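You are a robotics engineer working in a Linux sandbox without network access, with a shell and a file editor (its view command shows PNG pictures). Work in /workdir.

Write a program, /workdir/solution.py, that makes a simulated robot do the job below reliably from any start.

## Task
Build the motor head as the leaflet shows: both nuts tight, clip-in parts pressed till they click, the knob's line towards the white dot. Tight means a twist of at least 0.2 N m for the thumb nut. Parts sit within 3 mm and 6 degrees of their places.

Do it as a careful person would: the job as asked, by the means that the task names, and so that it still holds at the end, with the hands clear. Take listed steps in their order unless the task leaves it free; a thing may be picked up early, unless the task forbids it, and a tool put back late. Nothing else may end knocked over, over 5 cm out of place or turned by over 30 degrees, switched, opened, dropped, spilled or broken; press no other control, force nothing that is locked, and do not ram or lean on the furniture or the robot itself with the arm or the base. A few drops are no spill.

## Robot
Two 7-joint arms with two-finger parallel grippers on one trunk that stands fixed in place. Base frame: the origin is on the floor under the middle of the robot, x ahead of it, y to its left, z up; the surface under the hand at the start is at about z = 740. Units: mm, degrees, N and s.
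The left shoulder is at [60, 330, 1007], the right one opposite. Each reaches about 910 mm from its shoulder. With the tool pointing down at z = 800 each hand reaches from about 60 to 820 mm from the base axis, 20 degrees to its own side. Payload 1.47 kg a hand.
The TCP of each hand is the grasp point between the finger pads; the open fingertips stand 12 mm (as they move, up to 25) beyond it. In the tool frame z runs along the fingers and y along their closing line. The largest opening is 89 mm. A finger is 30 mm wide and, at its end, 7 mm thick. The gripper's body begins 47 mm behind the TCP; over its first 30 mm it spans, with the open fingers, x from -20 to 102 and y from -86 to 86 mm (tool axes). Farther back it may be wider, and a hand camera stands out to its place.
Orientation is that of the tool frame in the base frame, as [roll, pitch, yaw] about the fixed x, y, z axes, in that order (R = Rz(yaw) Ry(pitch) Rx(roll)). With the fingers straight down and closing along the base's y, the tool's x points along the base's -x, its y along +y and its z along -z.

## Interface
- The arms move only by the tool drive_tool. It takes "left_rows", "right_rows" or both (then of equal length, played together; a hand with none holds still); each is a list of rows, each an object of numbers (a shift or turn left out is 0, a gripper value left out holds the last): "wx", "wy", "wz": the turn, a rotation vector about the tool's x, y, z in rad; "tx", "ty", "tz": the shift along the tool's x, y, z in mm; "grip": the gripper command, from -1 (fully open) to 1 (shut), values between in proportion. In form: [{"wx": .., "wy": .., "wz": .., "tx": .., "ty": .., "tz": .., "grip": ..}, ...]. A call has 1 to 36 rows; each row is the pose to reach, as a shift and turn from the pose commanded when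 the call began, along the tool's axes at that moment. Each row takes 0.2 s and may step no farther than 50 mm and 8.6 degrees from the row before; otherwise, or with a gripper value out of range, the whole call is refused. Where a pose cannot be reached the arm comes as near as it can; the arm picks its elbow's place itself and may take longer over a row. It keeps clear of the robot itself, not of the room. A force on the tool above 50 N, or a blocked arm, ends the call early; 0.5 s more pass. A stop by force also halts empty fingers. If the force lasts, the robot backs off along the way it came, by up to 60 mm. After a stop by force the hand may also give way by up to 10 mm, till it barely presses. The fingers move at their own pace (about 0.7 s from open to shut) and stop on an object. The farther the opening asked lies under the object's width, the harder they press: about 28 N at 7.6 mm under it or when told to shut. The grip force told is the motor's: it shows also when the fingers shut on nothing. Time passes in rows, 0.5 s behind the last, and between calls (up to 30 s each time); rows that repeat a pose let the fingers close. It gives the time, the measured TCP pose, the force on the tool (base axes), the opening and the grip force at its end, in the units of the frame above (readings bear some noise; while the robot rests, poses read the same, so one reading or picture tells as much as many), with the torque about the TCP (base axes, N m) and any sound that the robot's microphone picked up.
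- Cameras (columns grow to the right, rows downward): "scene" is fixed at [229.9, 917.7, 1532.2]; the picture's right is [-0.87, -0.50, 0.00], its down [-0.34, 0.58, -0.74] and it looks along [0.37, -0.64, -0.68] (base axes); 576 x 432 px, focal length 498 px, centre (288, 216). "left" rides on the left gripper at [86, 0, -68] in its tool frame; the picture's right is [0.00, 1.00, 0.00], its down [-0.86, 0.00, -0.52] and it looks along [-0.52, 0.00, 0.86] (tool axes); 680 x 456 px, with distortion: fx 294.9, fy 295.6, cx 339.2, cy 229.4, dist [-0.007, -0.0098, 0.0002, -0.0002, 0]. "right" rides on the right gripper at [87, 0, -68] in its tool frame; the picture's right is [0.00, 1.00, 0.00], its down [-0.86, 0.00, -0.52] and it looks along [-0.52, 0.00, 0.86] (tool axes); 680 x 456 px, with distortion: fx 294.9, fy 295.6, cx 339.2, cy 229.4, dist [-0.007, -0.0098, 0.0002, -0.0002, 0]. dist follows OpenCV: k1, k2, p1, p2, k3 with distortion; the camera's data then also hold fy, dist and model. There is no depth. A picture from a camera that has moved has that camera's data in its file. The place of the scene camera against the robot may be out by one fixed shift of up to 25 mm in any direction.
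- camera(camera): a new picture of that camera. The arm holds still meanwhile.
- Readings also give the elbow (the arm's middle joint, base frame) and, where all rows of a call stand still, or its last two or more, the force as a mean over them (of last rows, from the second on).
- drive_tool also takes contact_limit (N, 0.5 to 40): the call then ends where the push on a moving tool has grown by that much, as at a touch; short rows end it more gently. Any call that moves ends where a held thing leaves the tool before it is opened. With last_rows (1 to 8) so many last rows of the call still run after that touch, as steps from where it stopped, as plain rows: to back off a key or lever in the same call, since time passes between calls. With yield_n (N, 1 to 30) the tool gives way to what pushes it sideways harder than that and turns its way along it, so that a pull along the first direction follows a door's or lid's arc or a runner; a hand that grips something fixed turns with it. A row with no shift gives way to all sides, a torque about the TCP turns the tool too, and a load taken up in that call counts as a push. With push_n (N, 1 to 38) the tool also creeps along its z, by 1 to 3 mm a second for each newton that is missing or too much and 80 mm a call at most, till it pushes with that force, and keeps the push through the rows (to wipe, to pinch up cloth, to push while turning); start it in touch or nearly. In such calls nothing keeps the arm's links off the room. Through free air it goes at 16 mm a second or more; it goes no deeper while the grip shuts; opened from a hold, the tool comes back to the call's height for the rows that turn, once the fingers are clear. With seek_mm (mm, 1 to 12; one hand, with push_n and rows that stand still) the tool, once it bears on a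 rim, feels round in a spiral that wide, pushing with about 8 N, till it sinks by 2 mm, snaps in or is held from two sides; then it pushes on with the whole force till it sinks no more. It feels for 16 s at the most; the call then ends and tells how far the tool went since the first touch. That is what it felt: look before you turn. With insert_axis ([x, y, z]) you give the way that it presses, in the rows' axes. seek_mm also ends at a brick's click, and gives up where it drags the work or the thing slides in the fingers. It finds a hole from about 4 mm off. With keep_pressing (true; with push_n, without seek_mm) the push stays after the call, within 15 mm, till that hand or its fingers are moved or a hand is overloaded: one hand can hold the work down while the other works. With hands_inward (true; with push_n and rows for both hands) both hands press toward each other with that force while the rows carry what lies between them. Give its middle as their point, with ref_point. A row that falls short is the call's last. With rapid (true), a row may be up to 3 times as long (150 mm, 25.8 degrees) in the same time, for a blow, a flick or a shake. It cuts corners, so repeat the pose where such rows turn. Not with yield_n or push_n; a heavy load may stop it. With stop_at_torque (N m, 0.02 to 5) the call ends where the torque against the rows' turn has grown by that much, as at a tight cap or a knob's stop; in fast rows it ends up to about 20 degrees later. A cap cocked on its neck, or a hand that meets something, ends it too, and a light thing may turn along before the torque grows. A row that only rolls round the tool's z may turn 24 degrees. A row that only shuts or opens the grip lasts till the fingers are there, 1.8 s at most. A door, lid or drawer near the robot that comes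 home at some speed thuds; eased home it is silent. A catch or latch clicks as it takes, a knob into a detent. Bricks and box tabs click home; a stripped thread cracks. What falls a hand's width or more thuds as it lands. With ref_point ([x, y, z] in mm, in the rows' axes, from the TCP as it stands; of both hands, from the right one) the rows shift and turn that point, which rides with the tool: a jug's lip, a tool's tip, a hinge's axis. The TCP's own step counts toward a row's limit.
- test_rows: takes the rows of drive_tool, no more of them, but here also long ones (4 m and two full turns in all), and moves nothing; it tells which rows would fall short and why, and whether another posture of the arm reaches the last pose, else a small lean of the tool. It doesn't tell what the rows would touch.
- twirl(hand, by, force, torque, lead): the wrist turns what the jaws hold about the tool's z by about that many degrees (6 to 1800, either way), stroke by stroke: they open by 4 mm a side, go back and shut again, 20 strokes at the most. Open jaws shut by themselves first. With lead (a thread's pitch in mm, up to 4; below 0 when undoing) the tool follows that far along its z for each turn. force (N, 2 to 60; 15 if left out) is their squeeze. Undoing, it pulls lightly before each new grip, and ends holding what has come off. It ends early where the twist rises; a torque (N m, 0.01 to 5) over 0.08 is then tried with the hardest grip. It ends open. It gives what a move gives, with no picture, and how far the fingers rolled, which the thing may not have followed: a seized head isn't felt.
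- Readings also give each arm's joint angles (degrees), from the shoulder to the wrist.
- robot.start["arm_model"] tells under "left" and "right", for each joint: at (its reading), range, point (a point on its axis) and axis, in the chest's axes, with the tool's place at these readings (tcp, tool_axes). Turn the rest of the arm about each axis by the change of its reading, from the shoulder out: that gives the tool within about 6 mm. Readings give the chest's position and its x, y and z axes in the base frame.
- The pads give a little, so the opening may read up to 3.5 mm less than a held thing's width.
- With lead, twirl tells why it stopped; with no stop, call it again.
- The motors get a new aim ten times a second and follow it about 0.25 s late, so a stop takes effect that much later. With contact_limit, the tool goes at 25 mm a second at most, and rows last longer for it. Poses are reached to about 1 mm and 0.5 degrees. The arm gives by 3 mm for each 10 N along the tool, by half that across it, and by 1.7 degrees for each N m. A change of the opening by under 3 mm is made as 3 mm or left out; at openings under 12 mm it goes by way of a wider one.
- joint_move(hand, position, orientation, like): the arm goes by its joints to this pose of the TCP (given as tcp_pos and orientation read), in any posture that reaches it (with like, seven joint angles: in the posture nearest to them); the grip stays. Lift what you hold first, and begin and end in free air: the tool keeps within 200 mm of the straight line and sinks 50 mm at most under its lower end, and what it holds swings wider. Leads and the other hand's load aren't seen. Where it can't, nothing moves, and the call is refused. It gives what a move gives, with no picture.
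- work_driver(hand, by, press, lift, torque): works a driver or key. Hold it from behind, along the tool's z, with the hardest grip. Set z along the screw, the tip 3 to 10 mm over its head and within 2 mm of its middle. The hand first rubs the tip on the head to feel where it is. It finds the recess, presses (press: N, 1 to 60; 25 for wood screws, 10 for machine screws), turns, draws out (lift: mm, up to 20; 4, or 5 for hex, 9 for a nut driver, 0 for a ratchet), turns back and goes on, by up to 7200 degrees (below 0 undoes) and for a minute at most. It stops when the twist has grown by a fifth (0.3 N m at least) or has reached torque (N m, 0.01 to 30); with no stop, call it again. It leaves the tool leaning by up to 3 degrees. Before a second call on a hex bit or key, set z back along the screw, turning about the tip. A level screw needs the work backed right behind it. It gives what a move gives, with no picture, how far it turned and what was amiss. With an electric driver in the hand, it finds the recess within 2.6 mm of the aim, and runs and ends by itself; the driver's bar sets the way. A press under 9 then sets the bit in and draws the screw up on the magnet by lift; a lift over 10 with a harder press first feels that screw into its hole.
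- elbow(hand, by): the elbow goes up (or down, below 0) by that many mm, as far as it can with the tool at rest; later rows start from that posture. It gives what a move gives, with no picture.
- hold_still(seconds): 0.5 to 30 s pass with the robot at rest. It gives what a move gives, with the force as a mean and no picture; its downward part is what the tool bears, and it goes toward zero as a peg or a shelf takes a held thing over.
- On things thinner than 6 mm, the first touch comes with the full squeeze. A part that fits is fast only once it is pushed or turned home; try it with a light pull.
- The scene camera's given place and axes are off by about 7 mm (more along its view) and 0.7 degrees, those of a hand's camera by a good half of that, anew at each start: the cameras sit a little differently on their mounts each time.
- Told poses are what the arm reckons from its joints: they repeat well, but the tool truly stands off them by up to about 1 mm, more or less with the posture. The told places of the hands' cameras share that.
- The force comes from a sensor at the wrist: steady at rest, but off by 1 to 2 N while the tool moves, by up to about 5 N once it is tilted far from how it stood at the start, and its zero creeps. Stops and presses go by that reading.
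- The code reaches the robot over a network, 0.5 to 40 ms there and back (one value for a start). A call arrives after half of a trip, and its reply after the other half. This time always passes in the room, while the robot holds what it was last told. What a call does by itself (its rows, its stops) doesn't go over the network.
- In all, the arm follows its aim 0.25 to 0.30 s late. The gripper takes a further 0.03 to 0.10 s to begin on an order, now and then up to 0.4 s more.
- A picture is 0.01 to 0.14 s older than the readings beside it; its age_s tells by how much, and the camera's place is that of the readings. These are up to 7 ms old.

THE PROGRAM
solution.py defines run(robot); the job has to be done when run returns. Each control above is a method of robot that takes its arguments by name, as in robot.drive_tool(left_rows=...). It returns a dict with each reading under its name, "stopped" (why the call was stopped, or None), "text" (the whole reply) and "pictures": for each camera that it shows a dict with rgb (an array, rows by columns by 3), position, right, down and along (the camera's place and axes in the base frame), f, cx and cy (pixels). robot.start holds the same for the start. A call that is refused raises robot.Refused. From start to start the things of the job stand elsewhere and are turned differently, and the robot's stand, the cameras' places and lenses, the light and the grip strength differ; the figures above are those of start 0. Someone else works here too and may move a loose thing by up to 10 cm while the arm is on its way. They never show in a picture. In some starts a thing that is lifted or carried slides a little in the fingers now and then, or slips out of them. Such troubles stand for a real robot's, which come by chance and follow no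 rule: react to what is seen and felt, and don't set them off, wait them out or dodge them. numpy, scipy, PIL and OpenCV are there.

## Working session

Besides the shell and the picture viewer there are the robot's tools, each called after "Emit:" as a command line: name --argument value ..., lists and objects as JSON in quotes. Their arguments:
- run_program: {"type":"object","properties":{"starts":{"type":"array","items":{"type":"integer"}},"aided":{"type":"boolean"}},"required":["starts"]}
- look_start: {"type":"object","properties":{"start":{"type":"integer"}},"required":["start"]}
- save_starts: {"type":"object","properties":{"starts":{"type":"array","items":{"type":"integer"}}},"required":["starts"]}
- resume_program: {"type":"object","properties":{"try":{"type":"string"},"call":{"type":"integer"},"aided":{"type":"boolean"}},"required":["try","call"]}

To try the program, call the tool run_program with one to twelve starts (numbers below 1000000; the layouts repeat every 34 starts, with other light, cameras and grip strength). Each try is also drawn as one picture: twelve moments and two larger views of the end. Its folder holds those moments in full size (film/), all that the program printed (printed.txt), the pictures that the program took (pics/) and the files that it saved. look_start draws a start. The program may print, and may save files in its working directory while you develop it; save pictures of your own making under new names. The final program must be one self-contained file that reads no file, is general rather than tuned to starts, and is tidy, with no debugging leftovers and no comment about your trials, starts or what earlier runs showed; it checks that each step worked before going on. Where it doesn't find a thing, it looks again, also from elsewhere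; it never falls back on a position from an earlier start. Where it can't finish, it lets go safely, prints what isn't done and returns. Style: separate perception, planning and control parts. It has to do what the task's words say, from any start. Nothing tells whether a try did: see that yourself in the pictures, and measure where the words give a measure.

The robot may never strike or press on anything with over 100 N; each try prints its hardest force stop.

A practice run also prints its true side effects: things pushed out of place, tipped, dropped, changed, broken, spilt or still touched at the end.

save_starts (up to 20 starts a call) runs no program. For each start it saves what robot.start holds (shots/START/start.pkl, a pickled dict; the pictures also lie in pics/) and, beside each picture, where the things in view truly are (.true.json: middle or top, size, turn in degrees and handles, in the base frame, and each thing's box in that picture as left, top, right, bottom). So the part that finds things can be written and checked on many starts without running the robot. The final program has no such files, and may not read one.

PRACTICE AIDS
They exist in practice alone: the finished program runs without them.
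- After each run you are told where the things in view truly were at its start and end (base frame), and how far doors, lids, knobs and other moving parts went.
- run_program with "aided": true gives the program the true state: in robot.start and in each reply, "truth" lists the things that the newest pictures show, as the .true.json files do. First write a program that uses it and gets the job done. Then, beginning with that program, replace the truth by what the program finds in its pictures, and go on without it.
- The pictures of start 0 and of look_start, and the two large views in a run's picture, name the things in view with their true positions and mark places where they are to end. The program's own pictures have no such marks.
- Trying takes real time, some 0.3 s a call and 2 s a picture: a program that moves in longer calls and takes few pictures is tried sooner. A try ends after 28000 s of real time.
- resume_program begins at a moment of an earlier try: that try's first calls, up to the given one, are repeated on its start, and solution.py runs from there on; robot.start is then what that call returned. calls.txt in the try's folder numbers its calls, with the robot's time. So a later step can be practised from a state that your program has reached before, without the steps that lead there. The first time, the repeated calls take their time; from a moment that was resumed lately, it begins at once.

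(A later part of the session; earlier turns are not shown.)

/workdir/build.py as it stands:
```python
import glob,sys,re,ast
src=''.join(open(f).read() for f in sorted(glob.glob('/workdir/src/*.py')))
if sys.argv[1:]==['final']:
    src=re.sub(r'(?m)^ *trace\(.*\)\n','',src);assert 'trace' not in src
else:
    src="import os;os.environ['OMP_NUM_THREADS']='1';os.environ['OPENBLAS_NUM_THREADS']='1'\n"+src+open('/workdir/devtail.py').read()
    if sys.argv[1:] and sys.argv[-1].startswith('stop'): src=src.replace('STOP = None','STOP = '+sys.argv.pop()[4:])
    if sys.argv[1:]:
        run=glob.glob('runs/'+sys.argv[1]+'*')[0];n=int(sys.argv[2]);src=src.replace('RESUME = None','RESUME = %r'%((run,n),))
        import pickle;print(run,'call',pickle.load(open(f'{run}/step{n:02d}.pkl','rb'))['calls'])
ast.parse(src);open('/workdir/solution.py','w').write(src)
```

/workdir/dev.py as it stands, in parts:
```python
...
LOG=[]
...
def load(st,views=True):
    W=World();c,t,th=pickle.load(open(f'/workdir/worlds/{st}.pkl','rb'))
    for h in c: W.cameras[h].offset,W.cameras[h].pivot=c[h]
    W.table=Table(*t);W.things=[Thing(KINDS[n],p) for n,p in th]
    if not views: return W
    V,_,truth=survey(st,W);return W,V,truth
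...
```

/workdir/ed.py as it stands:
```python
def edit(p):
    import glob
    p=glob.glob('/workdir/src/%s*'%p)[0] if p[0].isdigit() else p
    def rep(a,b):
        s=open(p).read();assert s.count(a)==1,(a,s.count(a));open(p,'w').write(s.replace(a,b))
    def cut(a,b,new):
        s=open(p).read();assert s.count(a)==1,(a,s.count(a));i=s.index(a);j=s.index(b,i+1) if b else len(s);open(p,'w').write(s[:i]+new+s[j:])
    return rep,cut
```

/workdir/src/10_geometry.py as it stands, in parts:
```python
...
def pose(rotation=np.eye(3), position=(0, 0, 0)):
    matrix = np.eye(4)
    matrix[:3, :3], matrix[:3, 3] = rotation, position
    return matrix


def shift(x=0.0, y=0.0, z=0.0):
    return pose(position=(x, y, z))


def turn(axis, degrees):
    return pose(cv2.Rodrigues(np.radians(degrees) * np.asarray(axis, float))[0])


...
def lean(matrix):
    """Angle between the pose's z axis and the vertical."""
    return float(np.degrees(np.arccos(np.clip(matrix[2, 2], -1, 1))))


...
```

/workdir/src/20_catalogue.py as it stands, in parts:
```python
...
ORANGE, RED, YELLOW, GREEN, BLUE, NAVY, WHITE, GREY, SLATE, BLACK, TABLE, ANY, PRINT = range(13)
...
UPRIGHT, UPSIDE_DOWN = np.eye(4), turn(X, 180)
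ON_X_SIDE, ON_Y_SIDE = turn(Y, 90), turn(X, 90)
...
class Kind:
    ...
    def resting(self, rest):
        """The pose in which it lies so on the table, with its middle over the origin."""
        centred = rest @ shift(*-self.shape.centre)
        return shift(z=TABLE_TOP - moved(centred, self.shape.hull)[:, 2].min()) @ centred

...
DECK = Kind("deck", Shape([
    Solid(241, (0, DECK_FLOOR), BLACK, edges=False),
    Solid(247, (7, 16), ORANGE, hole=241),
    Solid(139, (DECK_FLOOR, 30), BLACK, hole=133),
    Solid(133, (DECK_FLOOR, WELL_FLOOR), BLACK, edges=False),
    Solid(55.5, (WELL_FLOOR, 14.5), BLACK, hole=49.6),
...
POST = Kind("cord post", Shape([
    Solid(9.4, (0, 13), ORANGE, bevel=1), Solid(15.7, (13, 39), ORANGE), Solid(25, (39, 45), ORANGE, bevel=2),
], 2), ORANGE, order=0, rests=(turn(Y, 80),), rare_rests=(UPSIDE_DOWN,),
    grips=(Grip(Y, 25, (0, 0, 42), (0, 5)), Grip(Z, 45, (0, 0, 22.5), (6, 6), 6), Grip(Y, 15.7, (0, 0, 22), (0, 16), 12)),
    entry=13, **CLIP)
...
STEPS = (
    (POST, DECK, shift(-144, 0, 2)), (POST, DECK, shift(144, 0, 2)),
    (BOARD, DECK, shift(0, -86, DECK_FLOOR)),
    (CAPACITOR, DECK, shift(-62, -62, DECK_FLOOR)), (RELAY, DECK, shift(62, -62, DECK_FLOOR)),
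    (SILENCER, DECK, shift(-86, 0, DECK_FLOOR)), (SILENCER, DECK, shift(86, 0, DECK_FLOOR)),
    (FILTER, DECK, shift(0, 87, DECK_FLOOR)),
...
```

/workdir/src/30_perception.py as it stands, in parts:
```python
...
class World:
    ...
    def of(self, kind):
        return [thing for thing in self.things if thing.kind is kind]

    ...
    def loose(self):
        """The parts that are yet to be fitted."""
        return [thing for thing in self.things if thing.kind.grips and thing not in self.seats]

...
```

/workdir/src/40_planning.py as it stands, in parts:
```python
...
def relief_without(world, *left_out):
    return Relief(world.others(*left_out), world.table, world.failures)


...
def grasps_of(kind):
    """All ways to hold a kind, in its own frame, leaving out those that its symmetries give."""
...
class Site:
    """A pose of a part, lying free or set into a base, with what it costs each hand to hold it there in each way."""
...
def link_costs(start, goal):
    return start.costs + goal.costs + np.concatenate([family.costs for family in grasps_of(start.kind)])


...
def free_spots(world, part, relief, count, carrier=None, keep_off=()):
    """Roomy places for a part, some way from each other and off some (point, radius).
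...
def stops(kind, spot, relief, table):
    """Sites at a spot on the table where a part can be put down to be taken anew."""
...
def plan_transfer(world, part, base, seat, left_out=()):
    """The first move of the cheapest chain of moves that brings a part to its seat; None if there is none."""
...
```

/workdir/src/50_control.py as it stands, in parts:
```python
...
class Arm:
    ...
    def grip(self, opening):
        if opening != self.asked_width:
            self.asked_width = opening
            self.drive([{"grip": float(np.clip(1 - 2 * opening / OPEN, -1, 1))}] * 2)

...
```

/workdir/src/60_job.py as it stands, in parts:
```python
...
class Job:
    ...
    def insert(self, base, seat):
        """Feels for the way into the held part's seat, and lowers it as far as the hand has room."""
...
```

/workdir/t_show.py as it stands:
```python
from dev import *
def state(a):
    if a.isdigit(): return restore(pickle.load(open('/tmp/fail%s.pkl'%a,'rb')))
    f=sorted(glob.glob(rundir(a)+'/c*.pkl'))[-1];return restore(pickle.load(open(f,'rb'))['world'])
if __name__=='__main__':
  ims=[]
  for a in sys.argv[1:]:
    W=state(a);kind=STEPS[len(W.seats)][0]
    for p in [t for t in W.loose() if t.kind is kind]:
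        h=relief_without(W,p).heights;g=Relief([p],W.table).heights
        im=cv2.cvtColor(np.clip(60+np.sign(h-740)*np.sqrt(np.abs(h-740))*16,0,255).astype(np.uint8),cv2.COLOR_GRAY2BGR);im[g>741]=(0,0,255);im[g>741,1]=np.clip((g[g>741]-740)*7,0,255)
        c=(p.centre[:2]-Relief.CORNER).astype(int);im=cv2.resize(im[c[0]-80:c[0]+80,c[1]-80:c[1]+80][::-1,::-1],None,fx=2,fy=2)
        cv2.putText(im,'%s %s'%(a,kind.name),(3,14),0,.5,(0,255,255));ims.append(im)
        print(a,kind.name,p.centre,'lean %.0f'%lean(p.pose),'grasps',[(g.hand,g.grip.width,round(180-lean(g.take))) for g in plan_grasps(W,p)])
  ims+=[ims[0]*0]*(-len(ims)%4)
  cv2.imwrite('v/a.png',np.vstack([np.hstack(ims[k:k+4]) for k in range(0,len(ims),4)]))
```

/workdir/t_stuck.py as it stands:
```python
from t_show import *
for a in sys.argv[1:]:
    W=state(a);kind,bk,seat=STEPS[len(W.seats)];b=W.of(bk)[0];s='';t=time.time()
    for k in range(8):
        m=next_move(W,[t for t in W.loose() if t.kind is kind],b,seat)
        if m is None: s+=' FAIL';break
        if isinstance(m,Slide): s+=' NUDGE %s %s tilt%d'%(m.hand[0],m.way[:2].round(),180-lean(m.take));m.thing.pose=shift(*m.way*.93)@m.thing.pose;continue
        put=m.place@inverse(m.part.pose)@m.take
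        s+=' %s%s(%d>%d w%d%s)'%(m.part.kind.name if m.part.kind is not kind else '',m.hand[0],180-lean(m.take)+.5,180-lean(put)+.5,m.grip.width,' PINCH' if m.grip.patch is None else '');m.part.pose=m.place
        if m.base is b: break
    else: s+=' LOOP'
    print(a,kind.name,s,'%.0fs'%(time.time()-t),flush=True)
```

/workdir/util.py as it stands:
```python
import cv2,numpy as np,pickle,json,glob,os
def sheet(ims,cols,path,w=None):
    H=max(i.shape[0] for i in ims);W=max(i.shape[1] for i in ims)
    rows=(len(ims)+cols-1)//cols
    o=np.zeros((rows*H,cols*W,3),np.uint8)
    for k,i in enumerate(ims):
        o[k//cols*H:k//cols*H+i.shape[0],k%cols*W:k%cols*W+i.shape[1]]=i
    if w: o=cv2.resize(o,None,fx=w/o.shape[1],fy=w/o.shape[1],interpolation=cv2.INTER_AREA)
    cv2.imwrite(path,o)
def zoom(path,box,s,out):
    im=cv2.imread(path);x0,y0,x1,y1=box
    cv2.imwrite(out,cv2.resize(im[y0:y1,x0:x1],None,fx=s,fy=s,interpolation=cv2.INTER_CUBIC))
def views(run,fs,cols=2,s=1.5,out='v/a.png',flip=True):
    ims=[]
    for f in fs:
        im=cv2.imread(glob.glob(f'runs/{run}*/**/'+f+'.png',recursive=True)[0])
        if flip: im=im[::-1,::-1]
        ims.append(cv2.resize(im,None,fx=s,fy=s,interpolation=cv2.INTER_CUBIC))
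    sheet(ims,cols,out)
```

```bash
cd /workdir; ps aux | grep t_stuck | head; which py-spy; kill -INT $(pgrep -f "t_stuck.py 102" | tail -1); sleep 2; cat /tmp/bash_jobs.1000/6f242325cd3d/std*; pkill -f t_stuck; cat > /tmp/x.py <<'E'
import sys;sys.path.insert(0,'/workdir')
from t_show import *
W=state('123');p=[t for t in W.loose() if t.kind is POST][0]
t=time.time();f=grasps_of(POST);print(len(f),sum(len(x.costs) for x in f),time.time()-t)
rel=relief_without(W,p);t=time.time();s=Site(POST,p.pose,rel);print(np.isfinite(s.costs).sum(),time.time()-t)
for fam in f:
    if fam.grip.width<16: print(round(np.degrees(np.arctan2(fam.rotation[0,2],-fam.rotation[2,2]))),len(fam.costs),fam.costs.min().round(1),end=';')
sp=free_spots(W,p,rel,6);t=time.time();S=list(stops(POST,sp[0],rel,W.table));print(len(S),time.time()-t)
t=time.time();m=plan_transfer(W,p,W.of(DECK)[0],STEPS[1][2]);print(LOG[-1],time.time()-t)
E
timeout 400 ./py /tmp/x.py
```

```text
agent     4487  0.0  0.0   4320  2652 ?        S    08:36   0:00 grep t_stuck
48 4092 0.7834670543670654
576 0.7535173892974854
165 70 12.0;150 80 12.0;135 79 12.0;120 73 12.0;105 76 12.0;90 75 12.0;75 74 12.0;60 54 12.2;45 32 13.3;30 5 13.7;0 15 12.1;-30 5 13.7;-45 32 13.3;-60 54 12.2;-75 74 12.0;-90 75 12.0;-105 76 12.0;-120 73 12.0;-135 79 12.0;-150 80 12.0;-165 70 12.0;-180 59 12.0;12 3.2690207958221436
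('plan', 'cord post', np.float64(inf)) 18.880593299865723which: no py-spy in (/usr/local/sbin:/usr/local/bin:/usr/sbin:/usr/bin:/sbin:/bin)
```

```bash
cd /workdir; cat > /tmp/x.py <<'E'
import sys;sys.path.insert(0,'/workdir')
from t_show import *
W=state('123');p=[t for t in W.loose() if t.kind is POST][0];deck=W.of(DECK)[0]
f=grasps_of(POST)
rel=relief_without(W,p);s=Site(POST,p.pose,rel);g=Site(POST,deck.pose@STEPS[1][2],rel,deck)
def show(s):
    e=np.cumsum([0]+[len(x.costs) for x in f])
    print(' '.join('w%d/%d:%.0f'%(fam.grip.width,round(np.degrees(np.arctan2(fam.rotation[0,2],-fam.rotation[2,2]))),s.costs[:,a:b].min()) for fam,a,b in zip(f,e,e[1:]) if np.isfinite(s.costs[:,a:b]).any()))
show(s);show(g)
sp=free_spots(W,p,rel,6);print(sp);S=list(stops(POST,sp[0],rel,W.table))
for x in S[::3]: show(x);print(link_costs(s,x).min(),link_costs(x,g).min())
print([(t.kind.name,t.centre) for t in W.seats],g.pose[:3,3])
E
timeout 400 ./py /tmp/x.py
```

```text
w15/165:0 w15/150:2 w15/135:3 w15/120:5 w15/105:9 w15/-150:1 w15/-165:0 w15/-180:0
w25/30:2 w25/15:1 w25/0:0 w25/-15:0 w25/-30:2 w25/-45:3 w25/-60:5 w25/-75:13 w15/30:2 w15/0:0 w15/-30:2 w15/-45:3 w15/-60:6
[array([530., 685., 740.]), array([565., -50., 740.]), array([510., 615., 740.]), array([530.,  40., 740.]), array([505., 345., 740.]), array([475., -10., 740.])]
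w25/105:3 w25/90:2 w25/75:3 w25/60:17 w25/-60:16 w25/-75:2 w25/-90:2 w25/-105:3 w25/-120:5 w25/-135:8 w45/-90:5 w45/-90:5 w15/90:2 w15/75:3 w15/60:8 w15/-60:7 w15/-75:2 w15/-90:2 w15/-120:5 w15/-135:8
inf 26.784893321251303
w25/105:9 w25/90:2 w25/75:2 w25/60:3 w25/45:10 w25/-45:9 w25/-60:3 w25/-75:2 w25/-90:2 w25/-105:3 w25/-120:12 w45/-90:5 w45/-90:9 w15/75:2 w15/60:3 w15/45:6 w15/-45:5 w15/-60:3 w15/-75:2 w15/-90:3
inf 9.456238771529206
w25/105:3 w25/90:2 w25/75:2 w25/60:3 w25/45:5 w25/30:7 w25/15:11 w25/-45:5 w25/-60:3 w25/-75:2 w25/-90:3 w25/-105:4 w45/-90:12 w45/-90:5 w15/90:2 w15/75:2 w15/60:3 w15/45:5 w15/-45:5 w15/-60:3 w15/-75:2 w15/-90:3
inf 8.566612661975102
w25/105:3 w25/90:2 w25/75:2 w25/60:8 w25/-60:12 w25/-75:6 w25/-90:2 w25/-105:3 w25/-120:7 w25/-135:17 w45/-90:5 w45/-90:5 w15/90:2 w15/75:2 w15/60:7 w15/-75:6 w15/-90:2
inf 20.899173479305833
[('cord post', array([632.24, 297.13, 764.5 ]))] [640.14   9.24 742.  ]
```

```bash
cd /workdir; ./py - <<'E'
from ed import edit
rep,cut=edit('20')
rep('rests=(turn(Y, 80),), rare_rests=(UPSIDE_DOWN,),','rests=(turn(Y, 80),), rare_rests=(UPSIDE_DOWN, turn(Y, 105)),')
rep('], 2), WHITE, order=0, rare_rests=(UPSIDE_DOWN,), grips=','], 2), WHITE, order=0, rare_rests=(UPSIDE_DOWN, ON_X_SIDE),\n    grips=')
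E
cat > t_rest.py <<'E'
from dev import *
W=load(36,False)
for n,(kind,bk,seat) in enumerate(STEPS):
    b=W.of(bk)[0];p=[t for t in W.loose() if t.kind is kind][0]
    if n%2==int(sys.argv[1]) and kind is not STEPS[n-1][0] and (len(sys.argv)<3 or kind.name in sys.argv):
      spot=free_spots(W,p,relief_without(W,p),1)[0]
      for r in kind.rests[1:]+kind.rare_rests:
        p.pose=shift(*spot[:2])@turn(Z,40)@kind.resting(r);t=time.time();LOG.clear()
        m=plan_transfer(W,p,b,seat);print(kind.name,'lean %.0f'%lean(r),r[2,:3].round(1),'direct' if m and not LOG else LOG and LOG[-1][2],'%.0fs'%(time.time()-t),flush=True)
    p.pose=b.pose@seat;W.seats[p]=seat
E
(timeout 550 ./py t_rest.py 0 & timeout 550 ./py t_rest.py 1; wait)
```

```text
capacitor lean 90 [-1.  0.  0.] 32.28877292972595 3s
capacitor lean 180 [ 0.  0. -1.] 41.674718146528406 12s
silencer lean 90 [-1.  0.  0.] 35.07095191437228 2s
silencer lean 90 [0. 1. 0.] 24.618455575851815 2s
exhaust filter lean 90 [-1.  0.  0.] 30.21725483832975 2s
exhaust filter lean 90 [0. 1. 0.] 36.60455385405089 8s
rocker lean 82 [-1.   0.   0.1] direct 1s
rocker lean 82 [0.  1.  0.1] direct 0s
rocker lean 180 [ 0.  0. -1.] inf 8s
air filter pad lean 90 [-1.  0.  0.] 27.06086169557992 4s
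handle lean 90 [0. 1. 0.] 26.00558692361071 2s
cord post lean 180 [ 0.  0. -1.] 49.78666308431247 49s
handle lean 180 [ 0.  0. -1.] 52.36589110133594 5s
cord post lean 105 [-1.   0.  -0.3] 27.940037311737413 11s
speed board lean 90 [0. 1. 0.] 34.744976153712315 9s
speed board lean 95 [ 0.  -1.  -0.1] inf 13s
relay lean 90 [-1.  0.  0.] 36.20860851417642 7s
motor mount lean 90 [-1.  0.  0.] direct 1s
thumb nut lean 180 [ 0.  0. -1.] inf 19s
thumb nut lean 90 [-1.  0.  0.] 37.40064509034115 19s
pilot lens lean 180 [ 0.  0. -1.] inf 21s
knob lean 180 [ 0.  0. -1.] 50.20068937609261 83s
knob lean 90 [-1.  0.  0.] 22.272687580013503 16s
vent cap lean 180 [ 0.  0. -1.] 34.36925753699464 7s
vent cap lean 90 [-1.  0.  0.] direct 1s
```

```bash
cd /workdir && ls && wc -l src/* && ./py build.py && ls runs | tail -12 && ps aux | grep -c python
```

```text
base.py
build.py
cal.pkl
dev.py
devtail.py
ed.py
exp1.py
exp2.py
exp3.py
exp4.py
exph.py
fit12.pkl
kin.py
lg.sh
m.py
meas.py
mfit.py
pics
py
runs
shots
show.sh
sm.py
solution.py
src
src_ctx4
start0
sweep.py
t_head.py
t_kin.py
t_plan.py
t_rest.py
t_show.py
t_stuck.py
t_survey.py
t_why.py
util.py
v
worlds
worlds_old
   290 src/10_geometry.py
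   307 src/20_catalogue.py
   728 src/30_perception.py
   766 src/40_planning.py
   259 src/50_control.py
   444 src/60_job.py
  2794 total
030_start37
030_start44
030_start45
030_start55
030_start62
030_start66
031_start43
031_start47
031_start49
031_start60
031_start66
031_start67
2
```

```bash
cd /workdir && cat src/40_planning.py
```

```text
# ======================================================================================
# Planning
# ======================================================================================

# ---- The arms ----

HANDS = ("left", "right")
SIDE = {"left": -1, "right": 1}
SHOULDER = {hand: np.array([60.0, -330.0 * SIDE[hand], 1007.0]) for hand in HANDS}
UPPER_ARM, FOREARM, WRIST_TO_TCP = np.array([52.5, 0, 293]), np.array([-77.5, 0, 342.5]), np.array([-76, 0, 246.8])
JOINT_RANGE = np.array([(-175, 175), (-116, 118), (-175, 175), (23, 181), (-175, 175), (-95, 178), (-175, 175)], float)
HALF_TURN = np.diag([-1.0, -1.0, 1.0])
ARM_RADIUS, WRIST_REACH = 58, 638.0


def nearest_hand(point):
    return min(HANDS, key=lambda hand: np.linalg.norm(point - SHOULDER[hand]))


def spins(axis, radians):
    """Rotation matrices about the y or the z axis."""
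    i, j, k = {"y": (2, 0, 1), "z": (0, 1, 2)}[axis]
    matrices = np.zeros(np.shape(radians) + (3, 3))
    matrices[..., i, i] = matrices[..., j, j] = np.cos(radians)
    matrices[..., j, i], matrices[..., i, j], matrices[..., k, k] = np.sin(radians), -np.sin(radians), 1
    return matrices


def joint_signs(hand):
    return np.where(np.arange(7) % 2, 1, SIDE[hand])


def forward(hand, joints):
    """The tool's poses, the elbows and the wrists for rows of joint angles."""
    q = np.moveaxis(np.radians(joints * joint_signs(hand)), -1, 0)
    axes = spins("z", q[0]) @ spins("y", q[1]) @ spins("z", q[2])
    elbows, axes = SHOULDER[hand] + axes @ UPPER_ARM, axes @ spins("y", q[3])
    wrists, axes = elbows + axes @ FOREARM, axes @ spins("z", q[4]) @ spins("y", q[5])
    tools = np.tile(np.eye(4), axes.shape[:-2] + (1, 1))
    tools[..., :3, :3], tools[..., :3, 3] = axes @ spins("z", q[6]) @ HALF_TURN, wrists + axes @ WRIST_TO_TCP
    return tools, elbows, wrists


def postures(hand, tools, step):
    """The ways to reach each pose, for steps of the last joint: whose pose it is, joint angles, elbow and wrist."""
    rolls = np.radians(np.arange(-162, 163, step))
    owner, q7 = (a.ravel() for a in np.meshgrid(np.arange(len(tools)), rolls, indexing="ij"))
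    last = tools[owner, :3, :3] @ HALF_TURN @ spins("z", -q7)
    reach = tools[owner, :3, 3] - SHOULDER[hand] - last @ WRIST_TO_TCP
    upper, fore = np.linalg.norm(UPPER_ARM), np.linalg.norm(FOREARM)
    bend = (dot(reach, reach) - upper ** 2 - fore ** 2) / (2 * upper * fore)
    q4 = np.arccos(np.clip(bend, -1, 1)) + np.arctan2(*UPPER_ARM[::2]) - np.arctan2(*FOREARM[::2])
    span, seen = spins("y", -q4) @ UPPER_ARM + FOREARM, np.einsum("nji,nj->ni", last, reach)
    flex = span[:, 2] / np.hypot(seen[:, 0], seen[:, 2])
    possible = (np.abs(bend) < 1) & (np.abs(flex) < 1)
    owner, q7, last, reach, q4, span, seen, flex = (a[possible] for a in (owner, q7, last, reach, q4, span, seen, flex))
    ways = []
    for wrist_way in (1, -1):
        q6 = np.arctan2(-seen[:, 0], seen[:, 2]) + wrist_way * np.arccos(flex)
        axes = last @ spins("y", -q6)
        local = np.einsum("nji,nj->ni", axes, reach)
        q5 = np.arctan2(span[:, 1], span[:, 0]) - np.arctan2(local[:, 1], local[:, 0])
        axes = axes @ spins("z", -q5) @ spins("y", -q4)
        for s in (1, -1):
            q = np.stack([np.arctan2(s * axes[:, 1, 2], s * axes[:, 0, 2]), s * np.arccos(np.clip(axes[:, 2, 2], -1, 1)),
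                          np.arctan2(s * axes[:, 2, 1], -s * axes[:, 2, 0]), q4, q5, q6, q7], 1)
            joints = (np.degrees(q) * joint_signs(hand) + 180) % 360 - 180
            ways.append((owner, joints, SHOULDER[hand] + axes @ UPPER_ARM, SHOULDER[hand] + reach))
    return [np.concatenate(column) for column in zip(*ways)]


def forearm_lift(relief, elbows, wrists):
    """How much higher forearms would have to be to clear what is on the table."""
    points = wrists[..., None, :] + np.linspace(0, 1, 7)[:, None] * (elbows - wrists)[..., None, :]
    return relief.lift(points - ARM_RADIUS * Z, ARM_RADIUS)


def best_postures(hand, tools, relief, step=3, like=None):
    """For each pose the easiest posture, or one like a given one, and its strain (inf if there is none)."""
    owner, joints, elbows, wrists = postures(hand, tools, step)
    room = np.minimum(joints - JOINT_RANGE[:, 0], JOINT_RANGE[:, 1] - joints)
    arm, reach = unit(wrists - SHOULDER[hand]), np.linalg.norm(wrists - SHOULDER[hand], axis=1)
    elbow_side = elbows - SHOULDER[hand] - dot(elbows - SHOULDER[hand], arm)[:, None] * arm
    swivel = np.degrees(np.arccos(np.clip(dot(unit(elbow_side), unit(Z - arm[:, 2:] * arm)), -1, 1)))
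    own_column, other_column = (np.linalg.norm((wrists - SHOULDER[hand] * (1, s, 1))[:, :2], axis=1) for s in (1, -1))
    strain = ((np.maximum(40 - room, 0) ** 2).sum(1) / 100 + (swivel / 25) ** 2 + np.abs(joints[:, 2:5:2]).sum(1) / 60
              + np.maximum(260 - own_column, 0) / 20 + np.maximum(320 - other_column, 0) / 15
              + np.maximum(reach - 600, 0) / 15 + np.clip(15 - joints[:, 5], 0, 20) / 8)
    fit = ((room.min(1) > 12) & (swivel < 70) & (own_column > 150) & (other_column > 250)
           & (np.abs(joints[:, 2:5:2]).max(1) < 125))
    fit[fit] = forearm_lift(relief, elbows[fit], wrists[fit]) < -5
    rank = strain if like is None else strain + np.abs(joints - like).sum(1) / 8
    order = np.flatnonzero(fit)[np.argsort(-rank[fit])]
    chosen, strains = np.zeros((len(tools), 7)), np.full(len(tools), np.inf)
    chosen[owner[order]], strains[owner[order]] = joints[order], strain[order]
    return chosen, strains + 2 * failures_near(hand, tools, relief.failures) ** 2


def failures_near(hand, tools, failures):
    """For each pose, how many of some (hand, pose) that have led to a setback are much like it."""
    counts = np.zeros(len(tools))
    for tool in (tool for other, tool in failures if other == hand):
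        near = np.linalg.norm(tools[:, :3, 3] - tool[:3, 3], axis=1) < 55
        counts += near & ((tools[:, :3, :3] * tool[:3, :3]).sum((1, 2)) > 1 + 2 * np.cos(np.radians(25)))
    return counts


def posture_for(hand, tool, relief, like=None):
    joints, strains = best_postures(hand, tool[None], relief, 1, like)
    return joints[0] if np.isfinite(strains[0]) else None


# ---- Room for the hand ----

class Relief:
    """The height of the table and of some things on it, for each square mm, and the poses that have failed there.

    Between the table and the robot's stand, which is as high, there is room below."""

    CORNER, SIZE, COARSE, STAND_FRONT = np.array([100, -750]), (1100, 1800), 4, 205

    def __init__(self, things, table, failures=()):
        self.heights, self.widened, self.failures = np.full(self.SIZE, TABLE_TOP, np.float32), {}, failures
        if table is not None:
            self.heights[self.STAND_FRONT - self.CORNER[0]:int(table.low[0] - self.CORNER[0]) - 10] -= 60
        for thing in things:
            back = inverse(thing.pose)
            ray = np.where(np.abs(back[:3, 2]) < 1e-9, 1e-9, -back[:3, 2])
            for solid in thing.kind.shape.bulk:
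                hull = moved(thing.pose, solid.hull_points())[:, :2] - self.CORNER
                low, high = (np.clip(p, 0, self.SIZE).astype(int) for p in (hull.min(0) - 1, hull.max(0) + 2))
                if (high > low).all():
                    starts = ground_grid(low + self.CORNER, high + self.CORNER - 1, 1, 1500.0)
                    flat = moved(back, starts.reshape(-1, 3))
                    tops = 1500 - solid.hit(flat, np.broadcast_to(ray, flat.shape)).reshape(starts.shape[:2])
                    window = self.heights[low[0]:high[0], low[1]:high[1]]
                    np.maximum(window, tops, out=window)
        self.level = 25 + max([TABLE_TOP + DECK.shape.high[2]] + [
            moved(t.pose, t.kind.shape.hull)[:, 2].max() for t in things if t.kind is not LEAFLET])

    def lift(self, points, margin):
        """How much higher sets of points would have to be to clear all that lies within a margin around them."""
        cell = 1 if margin < 8 else self.COARSE
        if margin not in self.widened:
            steps = np.arange(-(margin // cell), margin // cell + 1)
            disc = (np.hypot(*np.meshgrid(steps, steps)) <= margin / cell + 0.3).astype(np.uint8)
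            blocks = cv2.dilate(self.heights, np.ones((cell, cell), np.uint8))[::cell, ::cell]
            self.widened[margin] = cv2.dilate(blocks, disc)
        heights = self.widened[margin]
        i, j = (np.clip((points[..., k] - self.CORNER[k]) / cell + 0.5, 0, heights.shape[k] - 1).astype(np.int32)
                for k in (0, 1))
        return (heights[i, j] - points[..., 2]).max(-1)


def relief_without(world, *left_out):
    return Relief(world.others(*left_out), world.table, world.failures)


@functools.lru_cache(maxsize=None)
def hand_points(opening):
    """Points on the fingers' edges, and more sparsely on the rest of the hand, in the tool frame."""
    solids = hand_kind(round(opening)).shape.solids
    fingers = [s for s in solids if s.half[1] < 6.5]
    rest = [s for s in solids if s not in fingers]
    tips = np.vstack([np.r_[s.hull_points(), s.edge_samples(4)[:, :3]] for s in fingers])
    body = np.vstack([np.r_[s.edge_samples(16)[:, :3], s.surface_samples(18)[0], s.hull_points()[::3 if s.round else 1]]
                      for s in rest])
    return tips.astype(np.float32), body.astype(np.float32)


def underside(points, cell):
    """The lowest of the points over each square of a grid."""
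    points = points[np.argsort(points[:, 2])]
    return points[np.unique(np.floor(points[:, :2] / cell) @ (1, 4096), return_index=True)[1]]


def hand_lift(relief, rotation, positions, openings, margin):
    """How much higher a hand at each of some positions would have to be, to keep a margin from what is around."""
    tips, body = (np.vstack(sets) @ rotation.T.astype(np.float32) for sets in zip(*map(hand_points, openings)))
    positions = np.asarray(positions, np.float32)[..., None, :]
    return np.maximum(relief.lift(positions + underside(tips, 1.5), margin),
                      relief.lift(positions + underside(body, 7), 4 + 2 * margin) + 2 * margin)


def lowest_point(tool, opening, load):
    """The height of the lowest point of a hand and of its load (points in the tool frame)."""
    return moved(tool, np.vstack([*hand_points(opening), load]))[:, 2].min()


# ---- Grasps ----

PAD_HALF_WIDTH, PAD_LENGTH = 15.0, 36.0
TIGHT, ROOMY = 2, 5       # margins about the fingers


@dataclass(eq=False)
class Grasps:
    """Grasps of one kind with the same turn of the tool against the part: the tool's positions, and their costs."""
    grip: Grip
    rotation: np.ndarray
    positions: np.ndarray
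    costs: np.ndarray


def pad_places(grip, pitch):
    """Where the patch's middle may lie in the tool's x and z so that the pads hold well, and at what cost."""
    step = np.clip(np.hypot(*grip.patch) / 10, 1.5, 4)
    patch = np.array([(a, b) for a in spread(grip.patch[0] / 2, step) for b in spread(grip.patch[1] / 2, step / 2)])
    cosine, sine = np.cos(np.radians(pitch)), np.sin(np.radians(pitch))
    on_pad = patch @ np.array([[cosine, sine], [sine, -cosine]])
    tip, span = fingertip(grip.width), np.abs(on_pad).max(0)
    across = np.arange(0, PAD_HALF_WIDTH + span[0], 2 * step) if pitch % 180 or grip.axis is Z else np.array([0.0, 8.0])
    depths = np.arange(tip - 22, tip + span[1], step / (1 if pitch % 180 else 2))
    places = np.array([(x, z) for x in np.r_[across, -across[1:]] for z in depths])
    spots = places[:, None] + on_pad
    inset = np.minimum(np.minimum(PAD_HALF_WIDTH - np.abs(spots[..., 0]), tip - spots[..., 1]),
                       spots[..., 1] - tip + PAD_LENGTH)
    held = np.clip(inset, 0, 1)
    weights = held / np.maximum(held.sum(1, keepdims=True), 1e-9)
    middle = weights @ patch
    extent = np.sqrt(12 * np.maximum(weights @ dot(patch, patch) - dot(middle, middle), 0))
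    wanted, deepest = min(np.sqrt(12 * patch.var(0).sum()), 22), inset.max(1)
    costs = (12 * np.maximum(1 - extent / wanted, 0) + np.maximum(7 - deepest, 0) + 0.25 * np.abs(middle[:, 0])
             + 0.05 * np.abs(weights[:, None] @ spots)[:, 0, 0] + grip.penalty)
    good = (extent > min(4, 0.8 * wanted)) & (deepest > 3.4)
    return places[good], costs[good]


@functools.lru_cache(maxsize=None)
def grasps_of(kind):
    """All ways to hold a kind, in its own frame, leaving out those that its symmetries give."""
    found = []
    for grip, pitch in itertools.product(kind.grips, range(-165, 181, 15)):
        up = X if grip.axis is Z else Z
        centred = grip.axis is not Z and not np.any(grip.centre[:2])
        for side in (1,) if centred and (kind.order != 1 or grip.headings > 1) else (1, -1):
            if abs(pitch) > grip.steepest or grip.axis is Z and not 0 <= pitch < 360 / (kind.order or 360):
                continue
            y = side * grip.axis
            rotation = np.stack([np.cross(y, -up), y, -up], 1) @ turn(Y, pitch)[:3, :3]
            places, costs = pad_places(grip, pitch)
            positions = grip.centre - places @ rotation.T[::2]
            tips, body = (np.vstack(sets) @ rotation.T for sets in zip(*map(hand_points, grip.openings)))
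            body = body[np.linalg.norm(body + positions.mean(0) - kind.shape.centre, axis=1) < kind.shape.radius + 40]
            free = kind.shape.clearance(positions[:, None] + tips).min(1) > -1
            free &= kind.shape.clearance(positions[:, None] + body).min(1, initial=9) > 2.5
            for spin in spins("z", 2 * np.pi * np.arange(grip.headings) / grip.headings) if free.any() else ():
                found.append(Grasps(grip, spin @ rotation, positions[free] @ spin.T, costs[free]))
    return found


def handy(tool):
    """Whether a tool points no higher than level, with its fingers side by side and its camera not underneath."""
    return tool[2, 2] < 0.02 and abs(tool[2, 1]) < 0.3 and tool[2, 0] > -0.6


class Site:
    """A pose of a part, lying free or set into a base, with what it costs each hand to hold it there in each way."""

    def __init__(self, kind, place, relief, base=None, penalty=0.0):
        self.kind, self.pose, self.base = kind, place, base
        self.entry = kind.entry if base else 0.0
        families = grasps_of(kind)
        ends = np.cumsum([0] + [len(family.costs) for family in families])
        self.costs = np.full((len(HANDS), ends[-1]), np.inf)
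        self.tools, stances = np.zeros(self.costs.shape + (4, 4)), []
        for index, frame in itertools.product(range(len(families)), place @ np.array(kind.symmetries(24))):
            stance = self._stance(families[index], frame, relief)
            if stance is not None:
                stances.append((np.arange(ends[index], ends[index + 1]), *stance))
        if not stances:
            return
        typical = np.array([tools[costs.argmin()] for _, tools, costs in stances])
        headroom = 165 if base and kind in (MOTOR, COVER) else 45
        for h, hand in enumerate(HANDS):
            (joints, low), (_, high) = (best_postures(hand, shift(z=up) @ typical, relief) for up in (0, headroom))
< truncated lines 279-498 >
...{other: move for other, move in moves.items() if other is not earlier}
                moves = fewer if plan_transfer(world, part, base, seat, fewer) else moves
            return list(moves.values())
    return []


@dataclass(eq=False)
class Slide:
    """A shift of a thing over what it lies on, by fingers that come down with some opening and then shut."""
    thing: Thing
    hand: str
    take: np.ndarray
    way: np.ndarray
    opening: int
    force: float  # the most that it may take


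def nudging_poses(surface, way, relief):
    """Poses in which the shut fingertips stand just behind a part's surface, with room to push it along a way."""
    tips, ahead = hand_points(0)[0], unit(way)
    steps = np.linspace(0, 1, 12)[:, None] * way
    for roll, (tilt, bearing) in itertools.product(range(0, 360, 90), [(0, 0), *itertools.product((20, 40), range(0, 360, 30))]):
        tool = turn(turn(Z, bearing)[:3, 0], tilt) @ turn(Z, heading(way) + roll) @ turn(X, 180)
        ends = moved(tool, tips)
        ends = ends[ends[:, 2] < ends[:, 2].min() + np.ptp(surface[:, 2])]
        place = surface.mean(0) - ends.mean(0)
        place += ((surface @ ahead).min() - ((ends + place) @ ahead).max() - 3) * ahead
        tool[:3, 3] = *place[:2], surface[:, 2].min() + 3 - ends[:, 2].min()
        if hand_lift(relief, tool[:3, :3], tool[:3, 3] + steps, (0,), TIGHT).max() < 0:
            yield tool


def plan_nudge(world, part):
    """A push with the shut fingers that slides a part to where there is more room; None if there is none."""
    surface, relief = moved(part.pose, part.kind.shape.points), relief_without(world, part)
    ways = 45 * spins("z", np.radians(np.arange(0, 360, 15.0)))[..., 0]
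    swept = surface[::3] + np.linspace(0, 1, 6)[:, None, None, None] * ways[:, None]
    beside = [thing for thing in world.others(part) if moved(thing.pose, thing.kind.shape.hull)[:, 2].max() > part.centre[2]]
    rooms = clearance(swept, beside, 60).min(2)
    for k in np.argsort(-rooms[-1]):
        if rooms[:, k].min() > min(rooms[0, k], 0) - 1 and world.table.inset(swept[-1, k]).min() > 40:
            tools = list(nudging_poses(surface, ways[k], relief))
            for hand in HANDS if tools else ():
                reaching = np.isfinite(best_postures(hand, shift(*ways[k]) @ np.array(tools), relief)[1])
                take = easiest(hand, np.array(tools)[reaching], (0,), relief)
                if take is not None:
                    return Slide(part, hand, take, ways[k], 0, 5)
    return None


def next_move(world, parts, base, seat):
    """The next move towards having one of some parts in a seat: of that part, or of what is in its way.

    A part that stands askew on something goes by way of the table."""
    parts = sorted(parts, key=lambda part: distance(part.pose, base.pose @ seat))
    righting = (plan_aside(world, part) for part in parts
                if 8 < lean(part.pose) < 60 and part.pose[2, 3] > TABLE_TOP + DECK_FLOOR)
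    direct = (plan_transfer(world, part, base, seat) for part in parts)
    clearing = (move for part in parts for move in blockers(world, part, base, seat))
    freeing = (plan_aside(world, part, [(part.centre, 40)]) or plan_nudge(world, part) for part in parts)
    return next(filter(None, itertools.chain(righting, direct, clearing, freeing)), None)


# ---- Making ready ----

VERTICAL_REACH = 690.0  # from the shoulder, with the tool straight down over the cover
LONGEST_DRAG = 42.0     # of the deck, in all
WELL_WALL = Grip(Y, 6, (0, 67.3, 20.5))  # the centre is where the fingertips go


def finished_build(deck):
    """All parts as they will sit on a deck, in the order of the steps."""
    frames, parts = {DECK: deck.pose}, []
    for kind, base_kind, seat in STEPS:
        frames[kind] = frames[base_kind] @ seat
        parts.append(Thing(kind, frames[kind]))
    return parts


def boxed_in(world, deck):
    """The loose parts that couldn't be taken any more when their turn has come, or only just."""
    loose = world.loose()
    for part in loose:
        if apart(part.centre, deck.centre) < 280 and part.kind.shape.radius < 100:
            nearer = Thing(DECK, shift(*4 * unit((part.centre - deck.centre) * (1, 1, 0))) @ deck.pose)
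            earlier = itertools.takewhile(lambda thing: thing.kind is not part.kind, finished_build(nearer))
            if not np.isfinite(Site(part.kind, part.pose, Relief([*world.others(*loose), *earlier], world.table)).costs).any():
                yield part


def dragging_pose(hand, deck, way, relief):
    """The pose in which the fingers hold the wall of the deck's well, about in line with a way; None if there is none."""
    held = shift(*WELL_WALL.centre) @ turn(X, 180) @ shift(z=-fingertip(WELL_WALL.openings[1]))
    tools = [deck.pose @ turn(Z, angle) @ held @ turn(Z, roll) for angle in range(0, 360, 15) for roll in (0, 180)]
    return easiest(hand, [tool for tool in tools if abs(dot(tool[:3, 1], unit(way))) > 0.7], WELL_WALL.openings[1:], relief)


def plan_drag(world, deck, wanted, dragged):
    """The next move towards shifting the deck about some way: the drag, or a move of what is in its way; or None."""
    hand, relief, options = nearest_hand(deck.centre), relief_without(world), []
    for angle in (0, 15, -15, 30, -30, 45, -45):
        length = min(np.linalg.norm(wanted) / np.cos(np.radians(angle)), LONGEST_DRAG)
        way = turn(Z, angle)[:3, :3] @ unit(wanted) * length
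        swept = moved(deck.pose, DECK.shape.points[::3]) + np.linspace(0.2, 1.1, 5)[:, None, None] * way
        hit = [thing for thing in world.others(*world.built()) if clearance(swept, [thing], 5).min() < 3]
        if all(thing in world.loose() for thing in hit) and np.linalg.norm(dragged + way) < LONGEST_DRAG + 1:
            take = dragging_pose(hand, deck, way, relief)
            if take is not None:
                options.append((len(hit) + abs(angle) / 25, Slide(deck, hand, take, way, WELL_WALL.openings[1], 28), hit))
    if not options:
        return None
    _, drag, hit = min(options, key=lambda option: option[0])
    return plan_aside(world, hit[0]) if hit else drag


def next_chore(world, deck, dragged):
    """The next move towards having no part boxed in and all seats within reach; None if there is none to be made."""
    for part in boxed_in(world, deck):
        move = plan_aside(world, part) or plan_drag(world, deck, 18 * unit((deck.centre - part.centre) * (1, 1, 0)), dragged)
        if move:
            return move
    seats = np.array([part.pose[:3, 3] for part in finished_build(deck) if part.kind is not POST])
    farthest = max((SHOULDER[nearest_hand(deck.centre)] - seats) * (1, 1, 0), key=np.linalg.norm)
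    excess = np.linalg.norm(farthest) - VERTICAL_REACH
    return plan_drag(world, deck, excess * unit(farthest), dragged) if excess > 5 else None


# ---- Pressing, looking and getting there ----

def easiest(hand, tools, openings, relief, like=None):
    """Of some poses of the tool the most upright one with room around it and little strain; None if none will do."""
    joints, strains = best_postures(hand, np.array(tools), relief, like=like)
    costs = strains + [(180 - lean(tool)) / 2 for tool in tools] + (0 if like is None else np.abs(joints - like).sum(1) / 60)
    best, least = None, np.inf
    for k in np.argsort(costs):
        if costs[k] >= least:
            break
        tight, roomy = (hand_lift(relief, tools[k][:3, :3], tools[k][:3, 3], openings, m) for m in (TIGHT, ROOMY))
        if tight < 0.5 and costs[k] + 3 * (roomy > 0) < least:
            best, least = tools[k], costs[k] + 3 * (roomy > 0)
    return best


def pressing_pose(hand, point, opening, relief, like):
    """The pose in which the fingertips bear on a point from above; None if there is none."""
    tools = []
    for tilt, angle in itertools.product((0, 15, -15, 30), range(0, 360, 15)):
        edge = shift(15.5 * np.sign(tilt), 0, -fingertip(opening))
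        tools.append(shift(*point) @ turn(Z, angle) @ turn(X, 180) @ turn(Y, tilt) @ edge)
    return easiest(hand, tools, (opening,), relief, like)


def release_gap(relief, tool, grip, kind):
    """How far above its seat a part has to be let go for want of room for the hand; None if it wouldn't have entered."""
    gaps = (hand_lift(relief, tool[:3, :3], tool[:3, 3], grip.openings, margin) + 0.6 * margin for margin in (TIGHT, 1, 0))
    return next((max(gap, 0) for gap in gaps if gap <= kind.entry - 3), None)


def next_offset(kind, misses):
    """Where to feel next for a part's place: near where it was seen, off earlier misses, and towards the deeper ones."""
    spots = ground_grid((-5, -5), (5, 5), 0.25, 0).reshape(-1, 3)
    merit = -dot(spots, spots) / (2 * 1.6 ** 2)
    for offset, height in misses:
        square = ((spots - offset / kind.stride) ** 2).sum(1)
        depth = np.clip(np.median([h for _, h in misses]) - height, -1, 2)
        merit += np.log(1 - 0.97 * np.exp(-square / (2 * 0.75 ** 2))) + 0.7 * depth * np.exp(-square / (2 * 1.5 ** 2))
    return spots[merit.argmax()] * kind.stride


def promising(kind, height, misses):
    """Whether a part that has stopped at a height is likely to have found the mouth of its place."""
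    heights = [h for _, h in misses]
    return height < kind.entry - 1.2 or len(heights) > 1 and height < min(min(heights) + 0.3, max(heights) - 0.8)


CAMERA_IN_TOOL = pose(Rotation.from_matrix([[0, -0.857, -0.516], [1, 0, 0], [0, -0.516, 0.857]]).as_matrix(), (86.5, 0, -68))


def looking_pose(eye, target, bearing):
    """The tool's pose in which its camera looks at a target, with the picture's top towards a bearing."""
    along, top = unit(np.subtract(target, eye, dtype=float)), turn(Z, bearing)[:3, 0]
    down = unit(dot(top, along) * along - top)
    return pose(np.stack([np.cross(down, along), down, along], 1), eye) @ inverse(CAMERA_IN_TOOL)


def viewpoint(hand, point, side, relief, like):
    """A pose at the height of travel whose camera sees a place from about one side; None if there is none."""
    inward, height = unit((SHOULDER[hand] - point) * (1, 1, 0)), relief.level + 125 - point[2]
    pulls, bearings = np.array(list(itertools.product((0, 60, 130, 220, -80), range(0, 360, 30)))).T
    tools = np.array([looking_pose(point + 110 * turn(Z, side)[:3, 0] + pull * inward + height * Z, point, bearing)
                      for pull, bearing in zip(pulls, bearings)])
    joints, strains = best_postures(hand, tools, relief, like=like)
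    costs = strains + np.abs(joints - like).sum(1) / 60 + np.abs(pulls) / 12
    for k in np.argsort(costs)[:np.isfinite(costs).sum()]:
        if hand_lift(relief, tools[k][:3, :3], tools[k][:3, 3], (OPEN,), 12) < -10:
            return tools[k]
    return None


def parking_pose(hand):
    return shift(270, -620 * SIDE[hand], 1080) @ turn(Z, -55 * SIDE[hand]) @ turn(X, 180)


def ladder(hand, tool, opening, load, relief, like=None):
    """Poses from a tool's pose up to the height of travel, as straight up as the arm can go, and the top's posture.

    The posture is None if the arm can't get there without changing its way of bending."""
    rise = max(relief.level - lowest_point(tool, opening, load), 0)
    inward, rungs, joints = unit((SHOULDER[hand] - tool[:3, 3]) * (1, 1, 0)), [], None
    for height in np.linspace(0, rise, 2 + int(rise / 45)):
        for pull in (0, 8, 16, 30, 50, 80, -20, -50) if height else (0,):
            rung = shift(*(height * Z + pull * inward)) @ tool
            joints = posture_for(hand, rung, relief, like)
            if joints is not None and (like is None or not height or np.abs(joints - like).max() < 60):
                like = joints
                break
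        else:
            rung, joints = shift(z=height) @ tool, None
        rungs.append(rung)
    return rungs, joints


def swing_is_clear(hand, start, goal, points, relief):
    """Whether some points on the tool stay high and go fairly straight in a move by the joints."""
    shares = np.linspace(0, 1, 21)[:, None]
    tools, elbows, wrists = forward(hand, start + shares * (goal - start))
    swept, places = points @ tools[:, :3, :3].transpose(0, 2, 1) + tools[:, None, :3, 3], tools[:, :3, 3]
    chord = places[0] + shares * (places[-1] - places[0])
    lifts = np.array([relief.lift(swept, 20) + 12, forearm_lift(relief, elbows, wrists) + 10,
                      relief.level - 15 - swept[..., 2].min(1)])
    tilts = np.array([180 - lean(tool) for tool in tools])
    return ((lifts.max(1) <= lifts[:, [0, -1]].max(1, initial=0) + 2).all() and tilts.max() < tilts[[0, -1]].max() + 12
            and np.linalg.norm(places - chord, axis=1).max() < 130 and places[:, 2].min() > places[[0, -1], 2].min() - 30)


def vias(hand, start, goal, points, relief):
    """Postures above the way from one posture to another, with the tool as it comes or more upright; and their strains."""
    ends = forward(hand, np.array([start, goal]))[0][:, :3, 3]
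    for share in np.linspace(0, 1, 5):
        like = start + share * (goal - start)
        passing, chord, tools = forward(hand, like)[0], ends[0] + share * (ends[1] - ends[0]), []
        ahead = SHOULDER[hand] * (1, 1, 0) + 480 * unit((chord - SHOULDER[hand]) * (1, 1, 0))
        for righting, place, extra in itertools.product((0, 0.5, 1), (passing[:3, 3], chord, ahead), (8, 70)):
            tool = turn(unit(np.cross(passing[:3, 2], -Z)), righting * (180 - lean(passing))) @ passing
            tool[:3, 3] = *place[:2], chord[2]
            tools.append(shift(z=extra + max(relief.level - moved(tool, points)[:, 2].min(), 0)) @ tool)
        tools = np.array([tool for tool in tools if relief.lift(moved(tool, points), 20) < -20]).reshape(-1, 4, 4)
        yield from (via for via in zip(*best_postures(hand, tools, relief, like=like)) if np.isfinite(via[1]))


def route(hand, start, goal, opening, load, relief):
    """The postures of the shortest safe way by the joints from one posture to another; None if there is none."""
    points = np.vstack([hand_points(opening)[0][::8], hand_points(opening)[1][::4], load])
    if swing_is_clear(hand, start, goal, points, relief):
        return goal[None]
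    nodes, strains = map(np.array, zip((start, 0), (goal, 0), *vias(hand, start, goal, points, relief)))
    gaps = np.linalg.norm(nodes[:, None] - nodes, axis=2)
    queue, reached = [(0.0, 0.0, [0])], set()
    while queue:
        _, length, path = heapq.heappop(queue)
        if path[-1] in reached or len(path) > 1 and not swing_is_clear(hand, *nodes[path[-2:]], points, relief):
            continue
        if path[-1] == 1:
            return nodes[path[1:]]
        reached.add(path[-1])
        for k in set(range(len(nodes))) - reached:
            longer = length + gaps[path[-1], k] + 3 * strains[k] + 30
            heapq.heappush(queue, (longer + gaps[k, 1], longer, path + [k]))
    return None
```

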